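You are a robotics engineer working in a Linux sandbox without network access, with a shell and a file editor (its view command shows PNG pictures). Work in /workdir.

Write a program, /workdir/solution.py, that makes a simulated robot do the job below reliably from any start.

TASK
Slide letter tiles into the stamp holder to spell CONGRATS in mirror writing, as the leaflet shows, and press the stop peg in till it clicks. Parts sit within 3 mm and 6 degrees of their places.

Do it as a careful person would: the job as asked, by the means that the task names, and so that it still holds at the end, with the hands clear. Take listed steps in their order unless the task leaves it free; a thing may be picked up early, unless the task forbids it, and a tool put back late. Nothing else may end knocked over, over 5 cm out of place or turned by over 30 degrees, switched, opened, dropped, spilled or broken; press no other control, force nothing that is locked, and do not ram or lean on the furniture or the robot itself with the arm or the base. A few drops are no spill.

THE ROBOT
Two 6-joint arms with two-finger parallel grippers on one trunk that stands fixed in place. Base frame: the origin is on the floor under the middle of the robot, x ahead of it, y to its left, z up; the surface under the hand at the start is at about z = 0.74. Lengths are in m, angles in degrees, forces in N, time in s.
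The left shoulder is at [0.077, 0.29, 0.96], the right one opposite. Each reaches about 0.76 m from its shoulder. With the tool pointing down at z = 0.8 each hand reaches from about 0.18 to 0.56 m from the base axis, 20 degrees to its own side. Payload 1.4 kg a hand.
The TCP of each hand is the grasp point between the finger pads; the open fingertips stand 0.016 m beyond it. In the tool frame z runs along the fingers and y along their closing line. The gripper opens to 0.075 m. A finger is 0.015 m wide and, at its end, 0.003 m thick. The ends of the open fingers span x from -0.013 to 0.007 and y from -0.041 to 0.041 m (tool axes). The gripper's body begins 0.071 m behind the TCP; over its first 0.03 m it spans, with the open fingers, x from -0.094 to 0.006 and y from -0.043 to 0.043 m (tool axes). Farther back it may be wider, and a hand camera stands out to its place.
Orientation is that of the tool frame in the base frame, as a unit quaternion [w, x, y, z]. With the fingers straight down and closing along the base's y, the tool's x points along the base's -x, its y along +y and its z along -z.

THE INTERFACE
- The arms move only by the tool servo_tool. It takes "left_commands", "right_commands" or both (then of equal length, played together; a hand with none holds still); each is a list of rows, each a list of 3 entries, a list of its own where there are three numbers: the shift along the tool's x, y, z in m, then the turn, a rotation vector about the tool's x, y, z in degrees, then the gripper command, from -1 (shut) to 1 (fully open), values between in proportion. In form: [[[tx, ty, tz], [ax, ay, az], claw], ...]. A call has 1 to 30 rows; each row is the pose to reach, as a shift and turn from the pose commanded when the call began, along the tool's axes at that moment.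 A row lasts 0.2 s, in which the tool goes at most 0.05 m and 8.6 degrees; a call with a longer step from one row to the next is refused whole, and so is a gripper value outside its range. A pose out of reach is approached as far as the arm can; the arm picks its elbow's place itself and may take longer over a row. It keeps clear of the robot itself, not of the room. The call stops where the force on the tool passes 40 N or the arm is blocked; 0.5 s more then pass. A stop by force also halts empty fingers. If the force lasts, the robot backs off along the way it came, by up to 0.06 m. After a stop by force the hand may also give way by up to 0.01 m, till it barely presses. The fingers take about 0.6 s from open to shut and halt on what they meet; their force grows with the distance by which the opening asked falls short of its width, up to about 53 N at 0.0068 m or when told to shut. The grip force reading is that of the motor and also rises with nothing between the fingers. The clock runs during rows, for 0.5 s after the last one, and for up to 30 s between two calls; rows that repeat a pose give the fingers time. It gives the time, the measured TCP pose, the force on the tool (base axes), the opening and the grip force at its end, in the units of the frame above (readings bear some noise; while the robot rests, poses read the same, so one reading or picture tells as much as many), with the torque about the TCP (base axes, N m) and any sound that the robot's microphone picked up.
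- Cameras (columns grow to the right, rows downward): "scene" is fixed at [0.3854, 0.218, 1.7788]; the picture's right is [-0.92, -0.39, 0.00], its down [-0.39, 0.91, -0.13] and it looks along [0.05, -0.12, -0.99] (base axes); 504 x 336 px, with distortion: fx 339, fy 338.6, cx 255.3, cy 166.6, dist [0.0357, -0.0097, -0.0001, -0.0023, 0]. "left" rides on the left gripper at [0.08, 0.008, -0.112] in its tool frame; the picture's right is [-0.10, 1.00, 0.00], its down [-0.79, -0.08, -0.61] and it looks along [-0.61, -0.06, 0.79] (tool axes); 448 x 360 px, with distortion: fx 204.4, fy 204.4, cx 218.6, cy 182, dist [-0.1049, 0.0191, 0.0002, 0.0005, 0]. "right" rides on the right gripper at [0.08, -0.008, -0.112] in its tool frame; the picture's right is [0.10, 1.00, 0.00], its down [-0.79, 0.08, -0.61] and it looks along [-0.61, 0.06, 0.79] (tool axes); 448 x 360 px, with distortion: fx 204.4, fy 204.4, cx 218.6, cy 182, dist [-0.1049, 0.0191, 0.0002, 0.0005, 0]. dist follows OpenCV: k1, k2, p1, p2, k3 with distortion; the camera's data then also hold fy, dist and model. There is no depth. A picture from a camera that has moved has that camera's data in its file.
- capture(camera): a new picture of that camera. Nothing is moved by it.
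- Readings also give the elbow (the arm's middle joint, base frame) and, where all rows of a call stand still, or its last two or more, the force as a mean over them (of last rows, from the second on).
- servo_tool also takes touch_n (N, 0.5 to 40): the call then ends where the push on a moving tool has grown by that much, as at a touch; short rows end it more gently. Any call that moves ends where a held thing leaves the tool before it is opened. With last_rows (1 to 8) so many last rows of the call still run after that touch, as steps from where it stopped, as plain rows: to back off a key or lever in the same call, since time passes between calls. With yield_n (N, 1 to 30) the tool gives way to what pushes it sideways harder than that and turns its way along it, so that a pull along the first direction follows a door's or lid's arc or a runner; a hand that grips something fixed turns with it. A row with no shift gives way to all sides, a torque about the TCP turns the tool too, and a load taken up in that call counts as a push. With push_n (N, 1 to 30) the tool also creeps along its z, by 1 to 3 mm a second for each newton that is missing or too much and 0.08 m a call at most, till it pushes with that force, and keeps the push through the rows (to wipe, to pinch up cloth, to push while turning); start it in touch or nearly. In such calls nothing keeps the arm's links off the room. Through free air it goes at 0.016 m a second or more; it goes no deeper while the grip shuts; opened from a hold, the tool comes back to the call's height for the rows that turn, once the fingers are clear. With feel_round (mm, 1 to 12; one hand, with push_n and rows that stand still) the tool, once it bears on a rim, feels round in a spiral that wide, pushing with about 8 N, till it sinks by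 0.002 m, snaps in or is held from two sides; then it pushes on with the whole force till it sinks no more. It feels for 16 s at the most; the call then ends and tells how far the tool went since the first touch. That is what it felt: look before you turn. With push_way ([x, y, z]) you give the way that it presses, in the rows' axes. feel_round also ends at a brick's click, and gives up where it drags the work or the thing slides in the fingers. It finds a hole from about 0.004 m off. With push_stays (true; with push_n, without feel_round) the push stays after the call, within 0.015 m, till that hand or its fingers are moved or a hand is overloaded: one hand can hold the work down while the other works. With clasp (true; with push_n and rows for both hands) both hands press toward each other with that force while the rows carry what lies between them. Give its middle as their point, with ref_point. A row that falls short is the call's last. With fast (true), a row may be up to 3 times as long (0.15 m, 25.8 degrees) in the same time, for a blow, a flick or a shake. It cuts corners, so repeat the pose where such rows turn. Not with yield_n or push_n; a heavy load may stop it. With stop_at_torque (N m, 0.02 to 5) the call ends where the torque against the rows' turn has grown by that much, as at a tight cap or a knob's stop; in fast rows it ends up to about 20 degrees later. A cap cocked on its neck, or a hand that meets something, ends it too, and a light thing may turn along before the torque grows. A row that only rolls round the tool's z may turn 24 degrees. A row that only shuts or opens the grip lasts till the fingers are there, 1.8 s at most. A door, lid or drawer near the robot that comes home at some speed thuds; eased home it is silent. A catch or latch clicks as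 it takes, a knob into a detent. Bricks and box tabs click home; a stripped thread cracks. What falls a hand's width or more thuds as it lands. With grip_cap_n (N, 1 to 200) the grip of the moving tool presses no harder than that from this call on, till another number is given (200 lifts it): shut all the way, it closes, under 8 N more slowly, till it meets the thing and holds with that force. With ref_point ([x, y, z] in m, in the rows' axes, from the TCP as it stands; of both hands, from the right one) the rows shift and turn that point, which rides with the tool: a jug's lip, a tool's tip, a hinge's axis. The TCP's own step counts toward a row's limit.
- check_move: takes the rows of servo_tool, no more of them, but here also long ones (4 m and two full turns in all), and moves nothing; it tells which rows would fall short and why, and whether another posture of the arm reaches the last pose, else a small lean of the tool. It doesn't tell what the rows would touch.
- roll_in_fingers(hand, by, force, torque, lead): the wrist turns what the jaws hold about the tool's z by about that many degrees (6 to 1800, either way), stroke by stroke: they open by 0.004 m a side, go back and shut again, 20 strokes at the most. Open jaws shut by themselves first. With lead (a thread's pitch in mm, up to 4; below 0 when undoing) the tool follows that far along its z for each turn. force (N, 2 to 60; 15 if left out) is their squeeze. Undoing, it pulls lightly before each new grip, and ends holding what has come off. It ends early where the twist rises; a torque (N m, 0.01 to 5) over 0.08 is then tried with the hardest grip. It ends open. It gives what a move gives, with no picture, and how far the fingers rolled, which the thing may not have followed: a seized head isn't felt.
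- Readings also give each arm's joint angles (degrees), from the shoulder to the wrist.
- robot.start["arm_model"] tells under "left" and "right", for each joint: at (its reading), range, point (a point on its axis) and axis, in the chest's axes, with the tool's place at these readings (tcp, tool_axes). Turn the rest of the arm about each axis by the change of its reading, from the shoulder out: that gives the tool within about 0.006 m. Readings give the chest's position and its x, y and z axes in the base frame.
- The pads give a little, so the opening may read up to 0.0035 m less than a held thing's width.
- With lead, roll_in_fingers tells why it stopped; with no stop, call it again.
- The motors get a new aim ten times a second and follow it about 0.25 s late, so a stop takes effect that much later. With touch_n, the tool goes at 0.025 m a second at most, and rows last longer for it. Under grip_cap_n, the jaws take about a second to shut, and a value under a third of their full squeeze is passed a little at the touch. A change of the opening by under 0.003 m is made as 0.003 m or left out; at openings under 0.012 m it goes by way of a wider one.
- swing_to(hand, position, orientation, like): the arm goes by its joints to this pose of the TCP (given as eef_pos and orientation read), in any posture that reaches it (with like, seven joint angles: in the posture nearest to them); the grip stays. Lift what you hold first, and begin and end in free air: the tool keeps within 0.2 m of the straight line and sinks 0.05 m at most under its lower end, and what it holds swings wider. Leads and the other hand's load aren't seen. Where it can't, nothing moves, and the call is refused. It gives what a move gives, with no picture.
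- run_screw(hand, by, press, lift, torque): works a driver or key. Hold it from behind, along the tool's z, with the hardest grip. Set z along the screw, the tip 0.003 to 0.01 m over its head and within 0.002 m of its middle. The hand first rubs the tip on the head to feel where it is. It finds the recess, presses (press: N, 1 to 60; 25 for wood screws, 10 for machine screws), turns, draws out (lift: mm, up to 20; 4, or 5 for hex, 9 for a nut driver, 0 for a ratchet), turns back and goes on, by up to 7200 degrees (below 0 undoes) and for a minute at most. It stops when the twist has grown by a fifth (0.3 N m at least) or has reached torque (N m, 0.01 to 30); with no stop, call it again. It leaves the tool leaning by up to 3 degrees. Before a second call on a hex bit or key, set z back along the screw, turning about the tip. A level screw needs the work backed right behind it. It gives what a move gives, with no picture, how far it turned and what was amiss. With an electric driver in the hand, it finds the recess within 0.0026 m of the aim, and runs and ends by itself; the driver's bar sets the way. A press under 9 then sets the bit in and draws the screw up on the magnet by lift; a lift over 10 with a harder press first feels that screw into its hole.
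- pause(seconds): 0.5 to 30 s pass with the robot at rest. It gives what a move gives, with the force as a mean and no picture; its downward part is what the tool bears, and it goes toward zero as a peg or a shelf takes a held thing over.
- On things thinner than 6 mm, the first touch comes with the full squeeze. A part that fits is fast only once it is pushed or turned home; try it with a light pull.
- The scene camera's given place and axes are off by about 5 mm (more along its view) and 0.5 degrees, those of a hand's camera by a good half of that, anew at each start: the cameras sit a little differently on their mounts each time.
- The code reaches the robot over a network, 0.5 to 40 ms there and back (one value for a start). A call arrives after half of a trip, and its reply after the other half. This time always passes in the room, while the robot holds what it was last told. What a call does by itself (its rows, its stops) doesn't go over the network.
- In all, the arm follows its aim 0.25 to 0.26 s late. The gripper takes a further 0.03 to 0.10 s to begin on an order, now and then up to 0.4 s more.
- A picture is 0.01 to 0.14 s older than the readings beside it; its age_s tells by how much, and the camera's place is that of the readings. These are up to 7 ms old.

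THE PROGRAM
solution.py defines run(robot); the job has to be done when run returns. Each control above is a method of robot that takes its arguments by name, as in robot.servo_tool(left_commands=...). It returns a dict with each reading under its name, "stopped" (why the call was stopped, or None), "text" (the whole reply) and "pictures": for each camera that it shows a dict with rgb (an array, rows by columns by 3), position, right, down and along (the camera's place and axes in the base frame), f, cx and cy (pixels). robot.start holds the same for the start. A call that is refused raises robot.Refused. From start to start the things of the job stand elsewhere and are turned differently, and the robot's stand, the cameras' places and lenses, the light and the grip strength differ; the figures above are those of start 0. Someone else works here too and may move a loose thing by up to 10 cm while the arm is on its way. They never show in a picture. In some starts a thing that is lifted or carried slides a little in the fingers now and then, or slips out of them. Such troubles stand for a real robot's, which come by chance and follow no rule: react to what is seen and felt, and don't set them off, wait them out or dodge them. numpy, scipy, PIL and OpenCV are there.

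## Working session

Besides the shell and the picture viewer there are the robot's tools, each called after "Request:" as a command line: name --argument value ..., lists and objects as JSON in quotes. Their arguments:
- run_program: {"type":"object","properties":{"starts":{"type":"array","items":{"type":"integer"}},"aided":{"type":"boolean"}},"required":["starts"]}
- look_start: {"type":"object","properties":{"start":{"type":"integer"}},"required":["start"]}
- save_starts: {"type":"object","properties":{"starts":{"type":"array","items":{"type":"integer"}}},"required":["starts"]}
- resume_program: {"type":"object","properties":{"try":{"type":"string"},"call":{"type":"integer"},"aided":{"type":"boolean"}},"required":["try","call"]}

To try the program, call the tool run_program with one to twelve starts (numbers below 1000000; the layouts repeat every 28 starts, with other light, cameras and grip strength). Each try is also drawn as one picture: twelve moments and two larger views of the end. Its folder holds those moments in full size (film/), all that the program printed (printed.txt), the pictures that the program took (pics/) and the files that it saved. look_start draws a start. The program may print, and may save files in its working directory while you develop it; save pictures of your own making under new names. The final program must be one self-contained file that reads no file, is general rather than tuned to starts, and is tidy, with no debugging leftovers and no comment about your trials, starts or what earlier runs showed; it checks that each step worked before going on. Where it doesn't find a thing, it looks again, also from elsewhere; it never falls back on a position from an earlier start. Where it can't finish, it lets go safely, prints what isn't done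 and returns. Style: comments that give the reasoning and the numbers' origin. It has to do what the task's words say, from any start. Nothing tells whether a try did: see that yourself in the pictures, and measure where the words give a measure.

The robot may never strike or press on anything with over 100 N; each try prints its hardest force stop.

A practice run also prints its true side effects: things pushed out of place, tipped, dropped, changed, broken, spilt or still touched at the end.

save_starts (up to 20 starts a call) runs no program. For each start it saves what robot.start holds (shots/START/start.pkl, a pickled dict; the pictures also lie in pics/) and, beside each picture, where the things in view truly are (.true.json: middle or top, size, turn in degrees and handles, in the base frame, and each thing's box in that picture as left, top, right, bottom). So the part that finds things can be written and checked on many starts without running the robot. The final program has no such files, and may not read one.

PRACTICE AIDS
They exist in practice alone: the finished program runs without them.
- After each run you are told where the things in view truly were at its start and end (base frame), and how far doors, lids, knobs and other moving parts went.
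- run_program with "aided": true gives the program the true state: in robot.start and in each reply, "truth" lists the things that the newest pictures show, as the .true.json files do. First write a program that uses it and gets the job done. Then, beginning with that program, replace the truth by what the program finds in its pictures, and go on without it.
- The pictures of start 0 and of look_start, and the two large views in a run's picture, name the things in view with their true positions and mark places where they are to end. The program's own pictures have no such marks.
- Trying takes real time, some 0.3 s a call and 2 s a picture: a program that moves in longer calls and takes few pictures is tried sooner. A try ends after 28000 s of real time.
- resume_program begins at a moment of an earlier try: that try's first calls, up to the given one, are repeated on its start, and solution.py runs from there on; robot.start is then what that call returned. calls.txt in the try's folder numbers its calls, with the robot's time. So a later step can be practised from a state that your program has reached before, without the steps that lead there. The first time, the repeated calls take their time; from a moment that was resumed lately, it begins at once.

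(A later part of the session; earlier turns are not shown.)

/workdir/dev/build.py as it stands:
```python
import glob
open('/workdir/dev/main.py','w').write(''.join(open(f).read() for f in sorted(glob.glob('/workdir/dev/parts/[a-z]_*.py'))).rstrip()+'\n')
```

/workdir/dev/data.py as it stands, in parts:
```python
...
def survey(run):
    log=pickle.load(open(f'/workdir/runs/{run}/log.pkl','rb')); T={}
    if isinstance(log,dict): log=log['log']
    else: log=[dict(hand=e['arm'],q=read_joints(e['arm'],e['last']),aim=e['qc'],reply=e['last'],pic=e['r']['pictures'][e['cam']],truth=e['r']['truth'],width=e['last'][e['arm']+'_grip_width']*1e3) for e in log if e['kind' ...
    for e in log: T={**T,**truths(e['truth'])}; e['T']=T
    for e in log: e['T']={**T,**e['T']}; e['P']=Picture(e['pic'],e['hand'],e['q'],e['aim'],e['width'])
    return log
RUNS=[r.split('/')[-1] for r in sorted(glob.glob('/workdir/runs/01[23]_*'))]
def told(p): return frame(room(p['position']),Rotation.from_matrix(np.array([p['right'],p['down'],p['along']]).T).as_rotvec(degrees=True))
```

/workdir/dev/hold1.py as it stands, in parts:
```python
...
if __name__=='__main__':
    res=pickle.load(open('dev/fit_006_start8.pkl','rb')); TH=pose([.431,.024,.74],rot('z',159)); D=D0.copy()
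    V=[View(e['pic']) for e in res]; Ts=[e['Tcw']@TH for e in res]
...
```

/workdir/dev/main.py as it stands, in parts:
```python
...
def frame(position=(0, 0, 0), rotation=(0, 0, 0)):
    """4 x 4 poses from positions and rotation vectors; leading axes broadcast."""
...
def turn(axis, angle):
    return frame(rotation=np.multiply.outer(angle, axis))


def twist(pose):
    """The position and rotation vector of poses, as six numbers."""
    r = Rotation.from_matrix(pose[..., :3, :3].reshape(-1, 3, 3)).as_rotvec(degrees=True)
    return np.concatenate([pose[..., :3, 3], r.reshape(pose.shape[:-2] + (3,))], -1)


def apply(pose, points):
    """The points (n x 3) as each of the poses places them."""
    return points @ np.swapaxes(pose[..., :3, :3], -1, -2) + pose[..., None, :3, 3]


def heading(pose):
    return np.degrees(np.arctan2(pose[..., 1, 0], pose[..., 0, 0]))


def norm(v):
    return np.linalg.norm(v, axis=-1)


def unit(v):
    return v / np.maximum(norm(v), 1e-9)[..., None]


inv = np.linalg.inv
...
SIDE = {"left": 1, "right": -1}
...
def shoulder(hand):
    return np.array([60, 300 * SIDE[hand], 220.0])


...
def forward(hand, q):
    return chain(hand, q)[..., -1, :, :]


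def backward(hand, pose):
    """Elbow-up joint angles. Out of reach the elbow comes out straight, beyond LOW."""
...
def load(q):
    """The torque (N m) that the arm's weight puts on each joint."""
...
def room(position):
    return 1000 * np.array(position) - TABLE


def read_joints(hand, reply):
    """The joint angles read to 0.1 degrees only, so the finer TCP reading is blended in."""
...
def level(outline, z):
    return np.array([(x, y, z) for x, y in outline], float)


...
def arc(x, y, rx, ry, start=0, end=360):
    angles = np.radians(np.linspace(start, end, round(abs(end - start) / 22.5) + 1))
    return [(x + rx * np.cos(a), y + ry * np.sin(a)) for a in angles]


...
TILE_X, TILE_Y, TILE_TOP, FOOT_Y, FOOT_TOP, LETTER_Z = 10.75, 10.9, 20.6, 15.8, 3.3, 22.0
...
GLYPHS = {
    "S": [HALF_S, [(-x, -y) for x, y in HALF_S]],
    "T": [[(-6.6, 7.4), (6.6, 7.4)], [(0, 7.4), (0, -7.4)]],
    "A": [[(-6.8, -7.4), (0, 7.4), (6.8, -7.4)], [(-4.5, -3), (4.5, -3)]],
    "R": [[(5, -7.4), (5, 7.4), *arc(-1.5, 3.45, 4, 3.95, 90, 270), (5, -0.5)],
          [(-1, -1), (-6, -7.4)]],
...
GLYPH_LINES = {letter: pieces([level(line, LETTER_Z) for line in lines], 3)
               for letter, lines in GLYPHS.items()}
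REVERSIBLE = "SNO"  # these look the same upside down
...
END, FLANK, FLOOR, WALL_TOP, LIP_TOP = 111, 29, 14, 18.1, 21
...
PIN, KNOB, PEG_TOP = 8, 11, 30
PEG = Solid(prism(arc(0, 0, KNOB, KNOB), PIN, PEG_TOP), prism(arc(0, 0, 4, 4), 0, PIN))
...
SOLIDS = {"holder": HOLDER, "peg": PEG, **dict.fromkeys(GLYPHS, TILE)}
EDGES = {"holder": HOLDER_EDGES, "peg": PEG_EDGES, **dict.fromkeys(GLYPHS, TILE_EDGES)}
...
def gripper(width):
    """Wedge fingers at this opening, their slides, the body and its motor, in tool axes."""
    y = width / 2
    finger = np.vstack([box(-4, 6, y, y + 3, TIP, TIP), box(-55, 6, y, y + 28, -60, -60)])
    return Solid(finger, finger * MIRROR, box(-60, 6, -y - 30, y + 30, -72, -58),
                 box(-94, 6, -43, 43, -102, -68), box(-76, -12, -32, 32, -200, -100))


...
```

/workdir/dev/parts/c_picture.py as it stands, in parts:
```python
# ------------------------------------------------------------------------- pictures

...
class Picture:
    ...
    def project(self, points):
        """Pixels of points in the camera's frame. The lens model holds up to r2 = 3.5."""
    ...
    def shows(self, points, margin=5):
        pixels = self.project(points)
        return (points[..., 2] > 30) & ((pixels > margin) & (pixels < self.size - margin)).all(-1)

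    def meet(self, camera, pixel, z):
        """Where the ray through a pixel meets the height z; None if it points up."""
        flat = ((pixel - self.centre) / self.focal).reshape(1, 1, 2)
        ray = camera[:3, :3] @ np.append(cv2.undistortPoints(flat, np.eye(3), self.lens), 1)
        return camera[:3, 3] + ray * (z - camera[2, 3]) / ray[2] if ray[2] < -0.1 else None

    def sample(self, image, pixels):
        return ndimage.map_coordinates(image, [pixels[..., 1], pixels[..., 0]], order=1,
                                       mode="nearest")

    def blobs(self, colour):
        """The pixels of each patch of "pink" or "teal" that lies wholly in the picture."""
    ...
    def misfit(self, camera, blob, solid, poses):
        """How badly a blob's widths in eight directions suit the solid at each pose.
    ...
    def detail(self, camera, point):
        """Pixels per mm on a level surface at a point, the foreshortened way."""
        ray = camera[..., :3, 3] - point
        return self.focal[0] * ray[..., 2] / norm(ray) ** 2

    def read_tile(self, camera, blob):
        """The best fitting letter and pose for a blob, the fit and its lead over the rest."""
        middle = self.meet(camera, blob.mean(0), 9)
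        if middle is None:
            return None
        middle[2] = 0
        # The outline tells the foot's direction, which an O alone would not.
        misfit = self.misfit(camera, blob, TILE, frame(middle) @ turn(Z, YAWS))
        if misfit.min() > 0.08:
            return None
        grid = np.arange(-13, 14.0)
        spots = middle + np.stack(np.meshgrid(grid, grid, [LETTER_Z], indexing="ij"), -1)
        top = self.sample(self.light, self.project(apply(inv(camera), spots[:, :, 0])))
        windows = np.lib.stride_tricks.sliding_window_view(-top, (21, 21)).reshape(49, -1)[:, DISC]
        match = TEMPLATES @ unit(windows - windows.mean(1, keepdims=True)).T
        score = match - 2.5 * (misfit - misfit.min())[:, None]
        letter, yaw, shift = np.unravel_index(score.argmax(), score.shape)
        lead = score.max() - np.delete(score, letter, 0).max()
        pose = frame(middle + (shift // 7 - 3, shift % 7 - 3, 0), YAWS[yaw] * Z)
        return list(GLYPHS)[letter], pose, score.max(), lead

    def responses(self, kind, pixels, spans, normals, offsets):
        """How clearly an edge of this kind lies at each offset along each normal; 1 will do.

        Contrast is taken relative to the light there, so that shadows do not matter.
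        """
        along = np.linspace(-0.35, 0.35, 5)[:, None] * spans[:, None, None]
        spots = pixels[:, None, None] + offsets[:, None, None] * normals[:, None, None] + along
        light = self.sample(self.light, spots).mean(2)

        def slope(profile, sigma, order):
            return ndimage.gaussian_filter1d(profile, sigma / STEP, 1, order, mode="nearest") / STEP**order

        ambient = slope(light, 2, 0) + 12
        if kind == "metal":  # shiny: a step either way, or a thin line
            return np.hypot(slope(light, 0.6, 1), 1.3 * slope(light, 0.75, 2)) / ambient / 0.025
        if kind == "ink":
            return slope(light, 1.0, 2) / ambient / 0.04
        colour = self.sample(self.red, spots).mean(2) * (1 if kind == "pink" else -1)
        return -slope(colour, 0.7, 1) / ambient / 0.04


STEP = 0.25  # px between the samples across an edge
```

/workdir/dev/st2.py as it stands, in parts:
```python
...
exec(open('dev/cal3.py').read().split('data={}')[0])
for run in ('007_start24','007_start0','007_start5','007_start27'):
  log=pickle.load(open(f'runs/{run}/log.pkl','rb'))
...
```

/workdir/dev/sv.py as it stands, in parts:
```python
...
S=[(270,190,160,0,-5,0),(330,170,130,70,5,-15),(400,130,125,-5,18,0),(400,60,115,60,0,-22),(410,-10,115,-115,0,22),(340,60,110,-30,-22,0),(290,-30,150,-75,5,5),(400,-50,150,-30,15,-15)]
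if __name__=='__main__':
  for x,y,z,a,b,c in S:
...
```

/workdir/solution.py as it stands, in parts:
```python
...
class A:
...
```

```bash
cd /workdir/dev; cat > parts/d_world.py <<'EOF'
# ------------------------------------------------------------- what is believed true

# How an arm's true pose differs from its readings: the usual value and the spread
# of each part, from fits to pictures taken over the whole workspace.
ARM_ERRORS = {
    "base": ((0, 0, 0, 0, 0, 0), (4, 4, 5, 0.6, 1.0, 0.3)),  # the arm's foot, moved and tipped
    "offset": ((0, 0, 0, 0, 0, 0), (1, 3, 3, 3, 2.5, 3)),  # the joints' zeros
    "sag": ((0, 0, 0, 0, 0, 0), (0, 0.15, 0.2, 1.0, 1.0, 0)),  # degrees per N m of weight
    "play": ((0.19, 0.08, 0.06, 0.07, 0.11, 0.08), (0.08,) * 6),  # the link trails its motor
    "mount": ((0, 0, 0, 0, 0, 0), (3, 3, 3, 0.4, 0.4, 0.4)),  # the camera on the hand
    "rest": ((0, 0, 0, 0, 0, 0), (0.08, 0.1, 0.12, 0.15, 0.15, 0.15)),  # holds only nearby
}
# A joint stops this far short of its command (measured on slow steps).
FRICTION = np.array([0.3, 1.4, 1.1, 0.75, 0.75, 0.9])


def flat(shift, angle):
    """The spread of a thing that lies flat on something."""
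    return np.array([shift, shift, 0, 0, 0, angle], float)


class World:
    """An iterated Kalman filter over both arms' errors and all things' poses.

    A thing's pose is its last stated place, in its carrier's frame (the room, the holder
    or a hand), times a small correction that is part of the state.
    """

    def __init__(self, start):
        keys = [*itertools.product(SIDE, ARM_ERRORS), *SOLIDS]
        self.slot = {key: slice(6 * i, 6 * i + 6) for i, key in enumerate(keys)}
        self.x = np.zeros(6 * len(keys))
        self.cov = np.zeros((len(self.x),) * 2)
        self.mounts, self.last_view, self.places, self.missed = {}, {}, {}, set()
        for hand in SIDE:
            for part, (usual, spread) in ARM_ERRORS.items():
                self.x[self.slot[hand, part]] = usual
                self.loosen((hand, part), spread)
            data = start["pictures"][hand]
            axes = Rotation.from_matrix(np.transpose([data["right"], data["down"], data["along"]]))
            camera = frame(room(data["position"]), axes.as_rotvec(degrees=True))
            self.mounts[hand] = inv(forward(hand, read_joints(hand, start))) @ camera

    def loosen(self, key, spread):
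        self.cov[self.slot[key], self.slot[key]] += np.diag(np.square(spread))

    def put(self, name, pose, spread, carrier="room"):
        """State a thing's place anew and forget what was known of it."""
        self.places[name] = carrier, pose
        self.x[self.slot[name]] = self.cov[self.slot[name]] = self.cov[:, self.slot[name]] = 0
        self.loosen(name, spread)
        self.missed.discard(name)

    def carrier(self, name):
        return self.places[name][0] if name in self.places else None

    def moved(self, key, x=None):
        x = (self.x if x is None else x)[..., self.slot[key]]
        return frame(x[..., :3], x[..., 3:])

    def local(self, name, x=None):
        """A thing's pose in its carrier's frame."""
        return self.places[name][1] @ self.moved(name, x)

    def pose(self, name, tool=None, x=None):
        """A thing's pose in the room; for a held thing, give the tool's."""
        carrier, pose = self.carrier(name), self.local(name, x)
        if carrier == "holder":
            return self.pose("holder", x=x) @ pose
        return pose if carrier == "room" else tool @ pose

    def bias(self, hand, q, trail, x):
        """True minus read joint angles; trail (-1 to 1) is the side the play lies on."""
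        offset, sag, play, rest = (x[..., self.slot[hand, part]]
                                   for part in ("offset", "sag", "play", "rest"))
        return offset + sag * load(q) + play * trail + rest

    def base(self, hand, x=None):
        return frame(shoulder(hand)) @ self.moved((hand, "base"), x) @ frame(-shoulder(hand))

    def tool(self, hand, q, aim=None, x=None):
        """The tool's true pose when the joints read q and are commanded to aim."""
        trail = 0 if aim is None else np.clip((q - aim) / FRICTION, -1, 1)
        true = q + self.bias(hand, q, trail, self.x if x is None else x)
        return self.base(hand, x) @ forward(hand, true)

    def joints(self, hand, tool):
        """What the joints read when the tool truly has this pose."""
        true = backward(hand, inv(self.base(hand)) @ tool)
        straight = true[..., 2] < 15  # out of reach, whatever the elbow's offset
        q = true - self.bias(hand, true - self.x[self.slot[hand, "offset"]], 0, self.x)
        q[..., 2] = np.where(straight, 0, q[..., 2])
        return q

    def lens(self, hand, x=None):
        """The camera's pose in the tool's frame."""
        return self.mounts[hand] @ self.moved((hand, "mount"), x)

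    def camera(self, picture):
        return self.tool(picture.hand, picture.q, picture.aim) @ self.lens(picture.hand)

    def in_camera(self, picture, x):
        """The poses of all things in the camera's frame, for one state or many."""
        tool = self.tool(picture.hand, picture.q, picture.aim, x)
        back = inv(tool @ self.lens(picture.hand, x))
        return {name: back @ self.pose(name, tool, x) for name in self.places
                if self.carrier(name) in ("room", "holder", picture.hand)}

    def linearise(self, picture, points):
        """For each thing's points: their pixels, and how these change with the state."""
        free = np.flatnonzero(self.cov.diagonal())
        poses = self.in_camera(picture, np.vstack([self.x, self.x + 1e-3 * np.eye(len(self.x))[free]]))
        result = {}
        for name, some in points.items():
            pixels = picture.project(apply(poses[name], some))
            slopes = np.zeros(pixels.shape[1:] + self.x.shape)
            slopes[..., free] = np.moveaxis(pixels[1:] - pixels[0], 0, -1) / 1e-3
            result[name] = pixels[0], slopes
        return result

    def fit(self, picture, prior, marks, noise):
        """Move the state to suit the marks; gives the new covariance.

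        A thing's marks are points of it, directions in the picture and the pixels found for
        them, which count only along those directions. Neighbouring marks err alike, so
        those of one thing weigh no more than ten together.
        """
        gain = np.eye(len(prior))
        if not marks:
            self.x = prior.copy()
        for _ in range(3 if marks else 0):
            rows, misses, weights = [], [], []
            linear = self.linearise(picture, {name: m[0] for name, m in marks.items()})
            for name, (pixels, slopes) in linear.items():
                _, normals, found = marks[name]
                rows.append(np.einsum("na,nak->nk", normals, slopes))
                misses.append(((found - pixels) * normals).sum(1))
                weights.append(np.full(len(found), min(1, 10 / len(found)) / noise**2))
            rows, misses, weights = map(np.concatenate, (rows, misses, weights))
            wanted, trust = misses + rows @ (self.x - prior), np.ones(len(misses))
            for _ in range(4):  # stray marks lose their weight
                weighted = rows.T * (weights * trust)
                gain = inv(np.eye(len(prior)) + self.cov @ weighted @ rows)
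                step = gain @ self.cov @ (weighted @ wanted)
                trust = 1 / (1 + ((wanted - rows @ step) / (1.5 * noise)) ** 2)
            self.x = prior + step
        cov = gain @ self.cov
        return (cov + cov.T) / 2

    def recognise(self, picture):
        """Read loose tiles and the peg. One that isn't where it was believed is put anew."""
        camera, marks = self.camera(picture), {}
        readings = [picture.read_tile(camera, blob) for blob in picture.blobs("pink")]
        readings += [picture.read_peg(camera, blob) for blob in picture.blobs("teal")]
        for name, pose, _ in sorted(filter(None, readings), key=lambda r: -r[2]):
            if name in marks or self.carrier(name) not in (None, "room"):
                continue
            points = level([(10, 0), (0, 10), (-10, 0), (0, -10)], LETTER_Z)
            agrees = name in self.places
            if agrees:
                period = 1e-3 if name == "peg" else 180 if name in REVERSIBLE else 360
                angle = heading(inv(pose) @ self.pose(name))
                pose = pose @ turn(Z, period * round(angle / period))
                agrees = abs(angle - period * round(angle / period)) < 20
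            found = picture.project(apply(inv(camera) @ pose, points))
            if agrees:
                pixels, slopes = self.linearise(picture, {name: points})[name]
                miss, slope = (found - pixels).mean(0), slopes.mean(0)
                agrees = miss @ np.linalg.solve(slope @ self.cov @ slope.T + np.eye(2), miss) < 20
            if not agrees:
                self.put(name, pose, flat(60, 0 if name == "peg" else 20))
            marks[name] = np.repeat(points, 2, 0), np.tile(np.eye(2), (4, 1)), np.repeat(found, 2, 0)
        return marks

    def outline(self, picture, name, poses):
        """A thing's edges that should show: middles, spans and outward sign, by kind."""
        solid, eye = SOLIDS[name], inv(poses[name])[:3, 3]

        def entry(other, points, swell):
            back = inv(poses[other]) @ poses[name]
            return SOLIDS[other].entry(apply(back, eye[None])[0], apply(back, points), swell)

        kinds = {{"holder": "metal", "peg": "teal"}.get(name, "pink"): EDGES[name]}
        if name in GLYPHS:
            kinds["ink"] = GLYPH_LINES[name]
        to_tool = self.lens(picture.hand) @ poses[name]
        others = [other for other in poses if other != name]
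        for kind, (points, spans) in kinds.items():
            across = unit(np.cross(spans, points - eye))
            keep, sign = picture.shows(apply(poses[name], points)), np.ones(len(points))
            if kind in ("pink", "teal"):  # colour shows only the silhouette
                outer, inner = (np.isfinite(solid.entry(eye, points + s * across)) for s in (0.2, -0.2))
                keep &= outer != inner
                sign[outer] = -1
            else:
                keep &= solid.entry(eye, points, -0.1) > 0.999
            points, spans, sign, across = points[keep], spans[keep], sign[keep], across[keep]
            held = self.carrier(name) == picture.hand
            keep = picture.gripper.entry(apply(to_tool, eye[None])[0], apply(to_tool, points),
                                         -0.5 if held else 3) > 1
            for other in others if keep.any() else ():
                keep &= entry(other, points, 1 if name == "holder" else -0.7) > 1
                if kind == "pink" and other in GLYPHS:  # no edge between pink and pink
                    keep &= np.isinf(entry(other, points + 2 * sign[:, None] * across, 0))
            if keep.any():
                yield kind, points[keep], spans[keep] * sign[keep, None]

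    def trace(self, picture, name, poses, reach):
        """Find a thing's edges: its marks, and how many were looked for.

        First the whole outline is shifted, by up to reach px, to where it suits best.
        """
        offsets = np.arange(-reach - 4, reach + 4.1, STEP)
        found = []
        for kind, points, spans in self.outline(picture, name, poses):
            pixels, a, b = (picture.project(apply(poses[name], points + s * spans)) for s in (0, -0.5, 0.5))
            normals = unit(b - a)[:, ::-1] * (1, -1)
            strength = picture.responses(kind, pixels, b - a, normals, offsets)
            found.append([v[norm(b - a) > 1] for v in (points, pixels, normals, strength)])
        if sum(len(some[0]) for some in found) < 8:
            return None, 0
        points, pixels, normals, strength = map(np.concatenate, zip(*found))
        n = np.arange(len(points))
        shifts = np.mgrid[-reach:reach + 0.1:0.5, -reach:reach + 0.1:0.5].reshape(2, -1).T
        shifts = shifts[norm(shifts) <= reach]
        votes = np.tanh(strength / 3)[n, np.round((shifts @ normals.T - offsets[0]) / STEP).astype(int)]
        shift = shifts[np.argmax(votes.mean(1) * (1 - 0.15 * (norm(shifts) / (reach + 1)) ** 2))]
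        away = offsets - (normals @ shift)[:, None]
        k = np.where(np.abs(away) < 1.8, strength, -np.inf).argmax(1)
        before, peak, after = strength[n, k - 1], strength[n, k], strength[n, k + 1]
        good = (peak > 1) & (peak >= before) & (peak >= after)
        offset = offsets[k] + STEP / 2 * (after - before) / np.maximum(2 * peak - before - after, 1e-6)
        return (points[good], normals[good], (pixels + normals * offset[:, None])[good]), len(points)

    def update(self, picture):
        """Learn from a picture. Gives, for each thing in view, the share of its edges found."""
        hand = picture.hand
        # What is left of an arm's error fades over some 20 degrees of travel or 2 of strain.
        now = np.append(picture.q, 10 * (picture.aim - picture.q) * (np.abs(picture.aim - picture.q) > 2 * FRICTION))
        kept = 0.9 * np.exp(-norm(now - self.last_view.get(hand, now)) / 20)
        self.last_view[hand], rest = now, self.slot[hand, "rest"]
        self.x[rest] *= kept
        self.cov[rest] *= kept
        self.cov[:, rest] *= kept
        self.loosen((hand, "rest"), np.sqrt(1 - kept**2) * np.array(ARM_ERRORS["rest"][1]))

        read = self.recognise(picture)
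        prior = self.x.copy()
        cov = self.fit(picture, prior, read, 1.5)
        poses = self.in_camera(picture, self.x)
        near = [name for name, pose in poses.items() if picture.shows(apply(pose, SOLIDS[name].corners)).any()
                and norm(pose[:3, 3]) < 450]
        reach = {}
        for name, (_, slopes) in self.linearise(picture, {name: np.zeros((1, 3)) for name in near}).items():
            reach[name] = min(2 + round(2.5 * np.sqrt(np.trace(slopes[0] @ cov @ slopes[0].T))), 12)
        shares = {}
        for first in (True, False, False):
            marks = {}
            for name in near:
                some, sought = self.trace(picture, name, poses, reach[name] if first else 0)
                if sought:
                    shares[name] = len(some[0]) / sought
                    if shares[name] > 0.4:
                        marks[name] = some
            if marks:
                cov = self.fit(picture, prior, marks, 0.5)
                poses = self.in_camera(picture, self.x)
        self.cov, self.marks = cov, marks
        return shares


EOF
python - <<'EOF'
s=open('parts/c_picture.py').read()
s=s.replace('''"""The best fitting letter and pose for a blob, the fit and its lead over the rest."""''','''"""A pink blob's letter, pose and score; None unless it reads beyond doubt."""''')
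s=s.replace('''        if middle is None:
            return None
        middle[2] = 0
''','''        if middle is None or self.detail(camera, middle) < 0.28:
            return None
        middle[2] = 0
''')
s=s.replace('''        return list(GLYPHS)[letter], pose, score.max(), lead
''','''        # Drawings on the leaflet and half-hidden tiles score up to 0.7.
        return (list(GLYPHS)[letter], pose, score.max()) if score.max() > 0.72 and lead > 0.06 else None

    def read_peg(self, camera, blob):
        """The same for a teal blob. The peg is told from its drawings by the wood round it."""
        middle = self.meet(camera, blob.mean(0), FLOOR + KNOB)
        if middle is None or self.detail(camera, middle) < 0.28:
            return None
        pose = frame((*middle[:2], FLOOR - PIN))
        ring = self.project(apply(inv(camera) @ pose, level(arc(0, 0, 16, 16), PIN)))
        wood = np.mean(self.sample(self.red - self.blue, ring) > 0.25 * self.sample(self.light, ring))
        return ("peg", pose, wood) if wood > 0.4 and self.misfit(camera, blob, PEG, pose) < 0.12 else None
''')
open('parts/c_picture.py','w').write(s)
EOF
cat > t3.py <<'EOF'
from data import *
def align(W,T):
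    N=[n for n in W.places if n in T and n!='holder']; A=np.array([W.pose(n)[:2,3] for n in N]); B=np.array([T[n][:2,3] for n in N])
    a,b=A-A.mean(0),B-B.mean(0); th=np.degrees(np.arctan2((a[:,0]*b[:,1]-a[:,1]*b[:,0]).sum(),(a*b).sum()))
    return frame([*B.mean(0),0],th*Z)@frame([*-A.mean(0),0])
def start_of(run): return pickle.load(open(f"/workdir/shots/{run.split('start')[1]}/start.pkl",'rb'))
def report(W,T):
    G=align(W,T); out=[]
    for n in W.places:
        if n not in T: continue
        e=twist(inv(T[n])@G@W.pose(n)); per=180 if n in REVERSIBLE else 360
        out.append('%s %.1f,%.0f'%(n,norm(e[:2]),0 if n=='peg' else (e[5]+per/2)%per-per/2))
    print('   ',twist(G)[[0,1,5]],' | '.join(out),'missing',set(SOLIDS)-set(W.places))
if __name__=='__main__':
  for run in sys.argv[1:] or RUNS:
    log=survey(run); W=World(start_of(run)); t0=time.time(); put=W.put; puts=[]
    W.put=lambda n,*a:(puts.append(n),put(n,*a))
    for e in log:
        sh=W.update(e['P'])
        if len(sys.argv)==2: print(e['hand'],' '.join('%s %.2f'%kv for kv in sh.items()),puts); puts.clear()
    print(run,round(time.time()-t0,1),''.join(puts)); report(W,log[-1]['T'])
    for h in SIDE:
        if len(sys.argv)>1: print('   ',*[W.x[W.slot[h,p]] for p in ARM_ERRORS][:5],np.sqrt(W.cov.diagonal()[W.slot[h,'mount']]))
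EOF
python t3.py 012_start8; python t3.py
```

```text
left T 0.93 ['T']
left E 1.00 ['E']
left E 1.00 A 0.98 ['A']
left E 1.00 O 0.98 ['O']
left O 0.96 R 1.00 S 1.00 peg 1.00 ['R', 'S', 'peg']
left T 0.91 peg 1.00 C 0.95 Y 1.00 ['C', 'Y']
left T 1.00 E 0.95 A 1.00 O 1.00 R 0.95 S 0.98 peg 1.00 []
left T 0.92 E 0.98 A 0.91 O 1.00 R 0.91 S 0.98 Y 1.00 []
right T 1.00 peg 1.00 N 1.00 ['N']
right T 1.00 A 1.00 O 1.00 R 0.98 S 0.96 Y 1.00 N 0.93 []
right T 1.00 E 0.90 A 1.00 O 0.95 R 0.95 Y 1.00 []
right T 0.87 E 0.96 A 1.00 O 1.00 S 0.95 C 1.00 Y 1.00 []
right T 0.90 E 1.00 A 1.00 O 0.98 C 1.00 []
right T 1.00 A 1.00 R 1.00 peg 1.00 Y 1.00 []
right E 0.93 O 1.00 S 1.00 []
right E 0.92 O 0.98 S 0.98 C 0.95 []
012_start8 1.9 
    [-8.4  -0.69  0.35] T 3.4,-1 | E 5.7,0 | A 1.6,-1 | O 6.1,0 | R 2.8,1 | S 3.9,0 | peg 6.6,0 | C 9.5,-0 | Y 4.8,-1 | N 8.4,0 missing {'G', 'holder'}
    [-2.36  1.    5.15  0.62 -0.26 -0.03] [-0.25 -0.75 -0.47 -0.97 -0.99 -0.39] [ 0.    0.04  0.06  0.1  -0.28  0.  ] [ 0.15  0.02 -0.01  0.06  0.11  0.1 ] [0.21 3.05 2.58 0.17 0.13 0.08] [1.12 1.12 1.84 0.19 0.28 0.33]
    [ 2.51 -1.19  1.12 -0.17 -0.46 -0.08] [-0.87 -0.64 -1.39  1.69 -1.62 -2.3 ] [0.   0.08 0.09 0.28 0.02 0.  ] [0.21 0.11 0.01 0.11 0.12 0.11] [-2.03 -1.24 -0.77 -0.07  0.07  0.09] [0.98 1.15 1.55 0.15 0.26 0.32]
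012_start1 2.4 TACEGNSORpegY
    [-8.37 -2.82  0.54] T 2.6,-1 | A 2.6,-0 | C 2.1,1 | E 3.5,0 | G 4.7,1 | N 2.1,-0 | S 3.3,1 | O 4.8,-1 | R 4.5,-0 | peg 5.9,0 | Y 5.3,0 missing {'holder'}
012_start4 1.8 CpegROTANYS
    [-3.16  3.32 -0.42] C 5.2,1 | peg 7.0,0 | R 4.3,-0 | O 7.1,0 | T 4.7,1 | A 4.7,-1 | N 5.0,0 | Y 6.0,1 | S 7.7,-1 missing {'E', 'G', 'holder'}
012_start7 2.4 RCGEASTONYpeg
    [ 3.02  1.16 -0.5 ] R 3.4,-0 | C 1.6,-1 | G 3.9,1 | E 4.2,0 | A 3.3,-0 | S 2.6,-0 | T 2.0,0 | O 2.9,1 | N 0.5,-0 | Y 3.7,0 | peg 3.6,0 missing {'holder'}
012_start8 1.9 TEAORSpegCYN
    [-8.4  -0.69  0.35] T 3.4,-1 | E 5.7,0 | A 1.6,-1 | O 6.1,0 | R 2.8,1 | S 3.9,0 | peg 6.6,0 | C 9.5,-0 | Y 4.8,-1 | N 8.4,0 missing {'holder', 'G'}
013_start10 1.7 TGECSAOYpegN
    [-7.77  3.41 -1.2 ] T 4.1,1 | G 5.3,-0 | E 5.9,-0 | C 4.2,1 | S 6.5,-0 | A 4.5,0 | O 5.6,0 | Y 4.6,0 | peg 6.9,0 | N 5.2,-1 missing {'R', 'holder'}
013_start13 2.0 ACOEGTSYpegN
    [ 4.64  5.05 -0.73] A 3.5,1 | C 5.0,1 | O 1.0,-0 | E 4.4,1 | G 2.6,0 | T 3.7,0 | S 5.8,0 | Y 6.8,-0 | peg 8.3,0 | N 5.6,-1 missing {'R', 'holder'}
013_start16 1.7 CTRNAOYpegE
    [-2.78 -1.77  0.78] C 4.0,0 | T 2.8,0 | R 1.9,-0 | N 3.7,-0 | A 3.7,0 | O 3.2,1 | Y 3.8,0 | peg 3.3,0 | E 5.9,-0 missing {'holder', 'G', 'S'}
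013_start18 1.8 TEANRpegYG
    [-3.78 -3.85  1.25] T 1.6,-0 | E 6.4,-0 | A 1.6,0 | N 0.3,0 | R 3.6,-0 | peg 3.4,0 | Y 1.6,0 | G 5.2,-0 missing {'holder', 'O', 'S', 'C'}
013_start20 1.9 CpegATNOYR
    [-15.89   0.76  -0.  ] C 1.4,0 | peg 4.3,0 | A 3.0,-0 | T 3.3,-0 | N 3.2,-0 | O 6.6,0 | Y 3.3,0 | R 4.1,-0 missing {'E', 'G', 'S', 'holder'}
013_start22 2.5 COTGENRSYpegA
    [-6.24  2.66 -1.55] C 2.7,-0 | O 2.5,-0 | T 3.5,-0 | G 0.5,-0 | E 3.4,-0 | N 2.7,-0 | R 2.2,-1 | S 3.4,-0 | Y 2.6,-0 | peg 3.3,0 | A 4.7,0 missing {'holder'}
```

```bash
cd /workdir/dev; python - <<'EOF'
s=open('parts/c_picture.py').read()
s=s.replace("ambient = slope(light, 2, 0) + 12","ambient = light.mean(1, keepdims=True) + 12")
open('parts/c_picture.py','w').write(s)
EOF
cat > t4.py <<'EOF'
from t3 import *
def truth_world(run,log):
    W=World(start_of(run))
    for n,T in log[0]['T'].items(): W.put(n,T,flat(.3,0 if n=='peg' else .3))
    for h in SIDE: W.loosen((h,'base'),[8,8,0,0,0,1])
    return W
if __name__=='__main__':
  ALL=[]
  for run in RUNS+['007_start0','007_start5','007_start24','007_start27','006_start8']:
    log=survey(run); W=truth_world(run,log); R=[]
    for e in log[:16]: W.update(e['P'])
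    for e in log:
        P=e['P']; W.update(P); poses=W.in_camera(P,W.x)
        for n,(p,nr,f) in W.marks.items():
            c=apply(poses[n],p); r=((f-P.project(c))*nr).sum(1); eye=inv(poses[n])[:3,3]
            # pixel shift per mm along each model axis
            d=np.stack([((P.project(apply(poses[n],p+.01*a))-P.project(c))*nr).sum(1)/.01 for a in np.eye(3)],1)
            for i in range(len(p)): R.append((run,P.hand,n,p[i],r[i],d[i],204/c[i,2]))
    out=[]
    for h in SIDE:
        S=[x for x in R if x[1]==h and x[2] in GLYPHS and x[3][2]<21.5]; r=np.array([x[4] for x in S]); s=np.array([x[6] for x in S])
        out.append('%.2f %.2f sd %.2f'%(np.median(r[s<.8]),np.median(r[s>=.8]),1.48*np.median(np.abs(r-np.median(r)))))
    print(run,out,*[W.x[W.slot[h,p]] for p in ('base','sag') for h in SIDE]); ALL+=R
  pickle.dump(ALL,open('res.pkl','wb'))
EOF
python t4.py
```

```text
012_start1 ['-0.15 -0.01 sd 0.37', '-0.20 -0.12 sd 0.29'] [-8.57 -4.25  2.02 -0.2  -0.28 -0.26] [ 1.9   0.26 -1.22  0.02 -0.03  0.22] [ 0.    0.07 -0.01  0.7   0.66  0.  ] [0.   0.02 0.02 0.5  0.25 0.  ]
012_start4 ['-0.24 -0.07 sd 0.31', '-0.23 -0.14 sd 0.42'] [13.07  3.52 -0.18  0.02 -0.82  0.1 ] [ 5.07  0.39  1.22 -0.02 -0.6   0.24] [0.   0.06 0.06 0.82 0.5  0.  ] [ 0.   -0.01  0.13  0.09  0.19  0.  ]
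012_start7 ['-0.32 -0.14 sd 0.39', '-0.02 0.01 sd 0.26'] [11.16 -2.62  1.4   0.49 -1.04  0.34] [ 1.17 -0.34 -2.54 -0.2  -0.59 -0.18] [0.   0.03 0.   0.6  0.24 0.  ] [ 0.    0.04 -0.01  0.68  0.21  0.  ]
012_start8 ['-0.17 -0.12 sd 0.35', '-0.24 -0.13 sd 0.31'] [-5.86 -0.75  0.75  0.27 -0.58 -0.11] [ 4.14 -1.03 -3.21 -0.19 -0.63 -0.23] [0.   0.04 0.05 0.5  0.38 0.  ] [0.   0.06 0.02 0.58 0.19 0.  ]
013_start10 ['-0.24 -0.06 sd 0.36', '-0.12 -0.05 sd 0.30'] [ 6.85 -2.42  2.19  0.14 -0.83 -0.26] [-7.19 -1.99  1.28 -0.17 -1.09 -0.13] [0.   0.03 0.13 0.53 0.16 0.  ] [0.   0.02 0.09 0.62 0.28 0.  ]
013_start13 ['-0.15 -0.08 sd 0.28', '-0.24 -0.16 sd 0.40'] [17.19  4.78  0.17 -0.28 -0.36  0.36] [ 7.85 -0.97 -1.91 -0.13 -0.61  0.13] [ 0.    0.1   0.11  0.72 -0.16  0.  ] [0.   0.03 0.07 0.49 0.03 0.  ]
013_start16 ['-0.07 0.02 sd 0.24', '-0.17 -0.02 sd 0.37'] [-3.72 -2.74 -0.38 -0.06 -0.89 -0.2 ] [13.24  0.5  -1.41 -0.4  -0.85 -0.18] [0.   0.08 0.02 0.68 0.38 0.  ] [ 0.    0.02  0.03  0.2  -0.27  0.  ]
013_start18 ['-0.09 -0.09 sd 0.28', '-0.06 -0.01 sd 0.27'] [-13.48  -2.1    1.17   0.21  -0.81  -0.03] [10.98 -1.24 -4.02 -0.38 -0.24 -0.08] [ 0.    0.06 -0.05  0.7   0.18  0.  ] [0.   0.02 0.12 0.3  0.12 0.  ]
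013_start20 ['-0.25 -0.09 sd 0.33', '-0.11 -0.03 sd 0.30'] [-10.17   1.37   1.65  -0.25  -0.32  -0.15] [-9.53  1.64  3.27 -0.1  -1.03 -0.2 ] [0.   0.03 0.05 0.56 0.43 0.  ] [0.   0.05 0.08 0.42 0.29 0.  ]
013_start22 ['-0.08 0.01 sd 0.27', '-0.10 -0.06 sd 0.31'] [ 7.86 -1.86  1.    0.11 -0.92 -0.03] [-13.44  -0.64  -0.42  -0.09  -0.41  -0.21] [0.   0.07 0.07 0.8  0.33 0.  ] [0.   0.02 0.09 0.28 0.03 0.  ]
007_start0 ['-0.06 -0.04 sd 0.29', '-0.09 -0.05 sd 0.30'] [-10.33   4.49   1.22   0.25  -0.37   0.31] [ 4.    0.22  0.14 -0.28 -1.06 -0.  ] [ 0.    0.04 -0.    0.32  0.7   0.  ] [0.   0.02 0.02 0.47 1.01 0.  ]
007_start5 ['-0.09 -0.04 sd 0.28', '-0.05 -0.02 sd 0.25'] [ 6.94  1.41  5.38  0.03 -0.44  0.31] [-1.6  -0.31  0.18 -0.1  -0.37 -0.14] [ 0.   -0.    0.03  0.5   1.08  0.  ] [ 0.    0.05 -0.02  0.42  1.08  0.  ]
007_start24 ['-0.06 -0.01 sd 0.25', '-0.04 -0.05 sd 0.25'] [-9.73  0.62 -0.51  0.19 -0.92  0.36] [ 3.07  2.13 -2.39  0.2  -1.13  0.52] [ 0.    0.06 -0.07  0.49  0.67  0.  ] [ 0.    0.04 -0.03  0.47  1.04  0.  ]
007_start27 ['-0.14 -0.07 sd 0.29', '-0.12 -0.11 sd 0.37'] [-0.61  0.42 -2.63  0.14 -0.75  0.05] [-4.58 -3.12  1.69 -0.17 -0.7  -0.21] [ 0.    0.06 -0.1   0.33  1.    0.  ] [ 0.    0.05 -0.05  0.36  1.07  0.  ]
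006_start8 ['-0.18 -0.10 sd 0.39', '-0.21 -0.18 sd 0.37'] [-5.97 -1.    2.42  0.08 -0.64 -0.1 ] [ 4.1  -2.25 -2.86 -0.08 -0.5  -0.2 ] [ 0.    0.06 -0.04 -0.21  0.26  0.  ] [ 0.    0.04 -0.05  0.33  0.56  0.  ]
```

```bash
cd /workdir/dev; cat > t5.py <<'EOF'
from data import *
ALL=pickle.load(open('res.pkl','rb'))
def rob(A,y):
    w=np.ones(len(y))
    for _ in range(8):
        c=np.linalg.lstsq(A*w[:,None],y*w,rcond=None)[0]; e=y-A@c; w=1/np.sqrt(1+(e/.4)**2)
    return c,1.48*np.median(np.abs(e))
S=[x for x in ALL if x[2] in GLYPHS and x[3][2]<21.5]; p=np.array([x[3] for x in S]); d=np.array([x[5] for x in S]); r=np.array([x[4] for x in S]); sc=np.array([x[6] for x in S])
ax,ay=np.abs(p[:,0]),np.abs(p[:,1]); ox=ax>TILE_X-.01; oy=np.abs(ay-TILE_Y)<.01; of=ay>FOOT_Y-.01; top=p[:,2]>TILE_TOP-.01; ft=np.abs(p[:,2]-FOOT_TOP)<.01; bot=p[:,2]<.01
vert=ox&(oy|of)&~top&~ft&~bot
A=np.c_[np.ones(len(r)),d[:,0]*np.sign(p[:,0])*ox,d[:,1]*np.sign(p[:,1])*oy,d[:,1]*np.sign(p[:,1])*of,d[:,2]*top,d[:,2]*ft,vert*sc,bot*sc]
print('px,x,y,foot,top,foottop,vert,bot',*rob(A,r))
S=[x for x in ALL if x[2]=='peg']; p=np.array([x[3] for x in S]); d=np.array([x[5] for x in S]); r=np.array([x[4] for x in S])
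print('peg px,r,top,bot',*rob(np.c_[np.ones(len(r)),(d[:,:2]*unit(p[:,:2])).sum(1),d[:,2]*(p[:,2]>PEG_TOP-.01),d[:,2]*(p[:,2]<PIN+.01)],r))
S=[x for x in ALL if x[2] in GLYPHS and x[3][2]>21.5]; d=np.array([x[5] for x in S]); r=np.array([x[4] for x in S]); print('ink',*rob(d,r))
for l in GLYPHS:
    out=[]
    for p,s in zip(*GLYPH_LINES[l]):
        Q=[x for x in S if x[2]==l and norm(x[3]-p)<1e-6 and x[6]>.85]; n=np.cross(unit(s),Z)
        if len(Q)<4: out.append('%.1f,%.1f:-'%tuple(p[:2])); continue
        c=np.median([x[4]/(x[5]@n) for x in Q])
        if abs(c)>.25: out.append('%.1f,%.1f:%+.1f,%+.1f'%(*p[:2],*(c*n)[:2]))
    print(l,len(GLYPH_LINES[l][0]),' '.join(out))
EOF
python t5.py
```

```text
px,x,y,foot,top,foottop,vert,bot [-0.04  0.2   0.17  0.08 -0.18  0.11 -0.62 -0.22] 0.2596812600860686
peg px,r,top,bot [-0.6   0.18 -1.18 -0.25] 0.3825738356117935
ink [ 0.04 -0.01 -0.26] 0.2491314248729129
S 14 4.2,5.6:+0.4,+0.5 5.5,3.6:+0.5,+0.1 4.9,1.6:+0.4,-0.4 2.0,0.3:+0.1,-0.5 4.0,-5.9:+0.6,-0.7 1.5,-7.1:+0.1,-0.6 -1.5,-7.0:-0.2,-0.7 -4.2,-5.6:-0.7,-0.8 -5.5,-3.6:-0.6,-0.2 -2.0,-0.3:+0.1,-0.4
T 9 
A 13 -4.8,-3.0:-0.3,+0.1 -3.4,0.0:-0.4,+0.2 -2.0,3.0:-0.3,+0.2 -0.7,5.9:-0.4,+0.2 0.7,5.9:+0.5,+0.2 2.0,3.0:+0.4,+0.2 3.4,0.0:+0.4,+0.2 4.8,-3.0:+0.3,+0.1 -3.0,-3.0:+0.0,-0.5 3.0,-3.0:+0.0,-0.4
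R 20 5.0,-3.0:+0.3,+0.0 5.0,0.0:+0.7,+0.0 5.0,3.0:+0.3,+0.0 5.0,5.9:+0.4,+0.0 3.4,7.4:+0.0,+0.3 -5.3,2.7:-0.3,-0.1 -2.3,-0.3:+0.2,+0.9 -1.8,-2.1:+0.3,-0.3
G 16 -3.0,6.0:-0.3,+0.4 3.8,6.1:+0.2,+0.3 5.5,4.2:+0.2,+0.1 6.5,1.7:+0.3,+0.1 6.6,-1.1:+0.3,-0.0 -2.6,-6.3:-0.2,-0.2 -4.4,-4.5:-0.4,-0.3 -5.4,-2.0:-0.9,-0.2 -4.4,-0.7:+0.0,+0.5 -1.6,-0.7:+0.0,+0.3
N 16 -5.8,-3.0:-0.4,+0.0 -4.8,-6.2:+0.4,-0.3 -2.9,-3.7:+0.5,-0.4 -1.0,-1.2:+0.3,-0.2 2.9,3.7:-0.4,+0.3 5.8,3.0:+0.5,-0.0 5.8,0.0:+0.4,-0.0
O 16 6.3,1.4:+0.3,+0.0 5.3,-4.0:+0.2,-0.1 6.3,-1.4:+0.3,-0.1
C 12 5.9,-1.4:+0.3,-0.1 5.9,1.4:+0.3,+0.1 5.0,4.0:+0.3,+0.2 3.2,6.0:+0.2,+0.2
E 14 5.0,5.9:+0.5,-0.0 5.0,3.0:+0.3,-0.0 5.0,0.0:+0.4,-0.0 5.0,-3.0:+0.4,-0.0 5.0,-5.9:+0.3,-0.0 3.3,-7.4:-0.0,-0.3 -1.9,0.0:-0.0,-0.3
Y 8 -5.0,6.2:-0.3,-0.2 -3.0,3.7:-0.3,-0.2 -1.0,1.2:-0.5,-0.4 1.0,1.2:+0.2,-0.2
```

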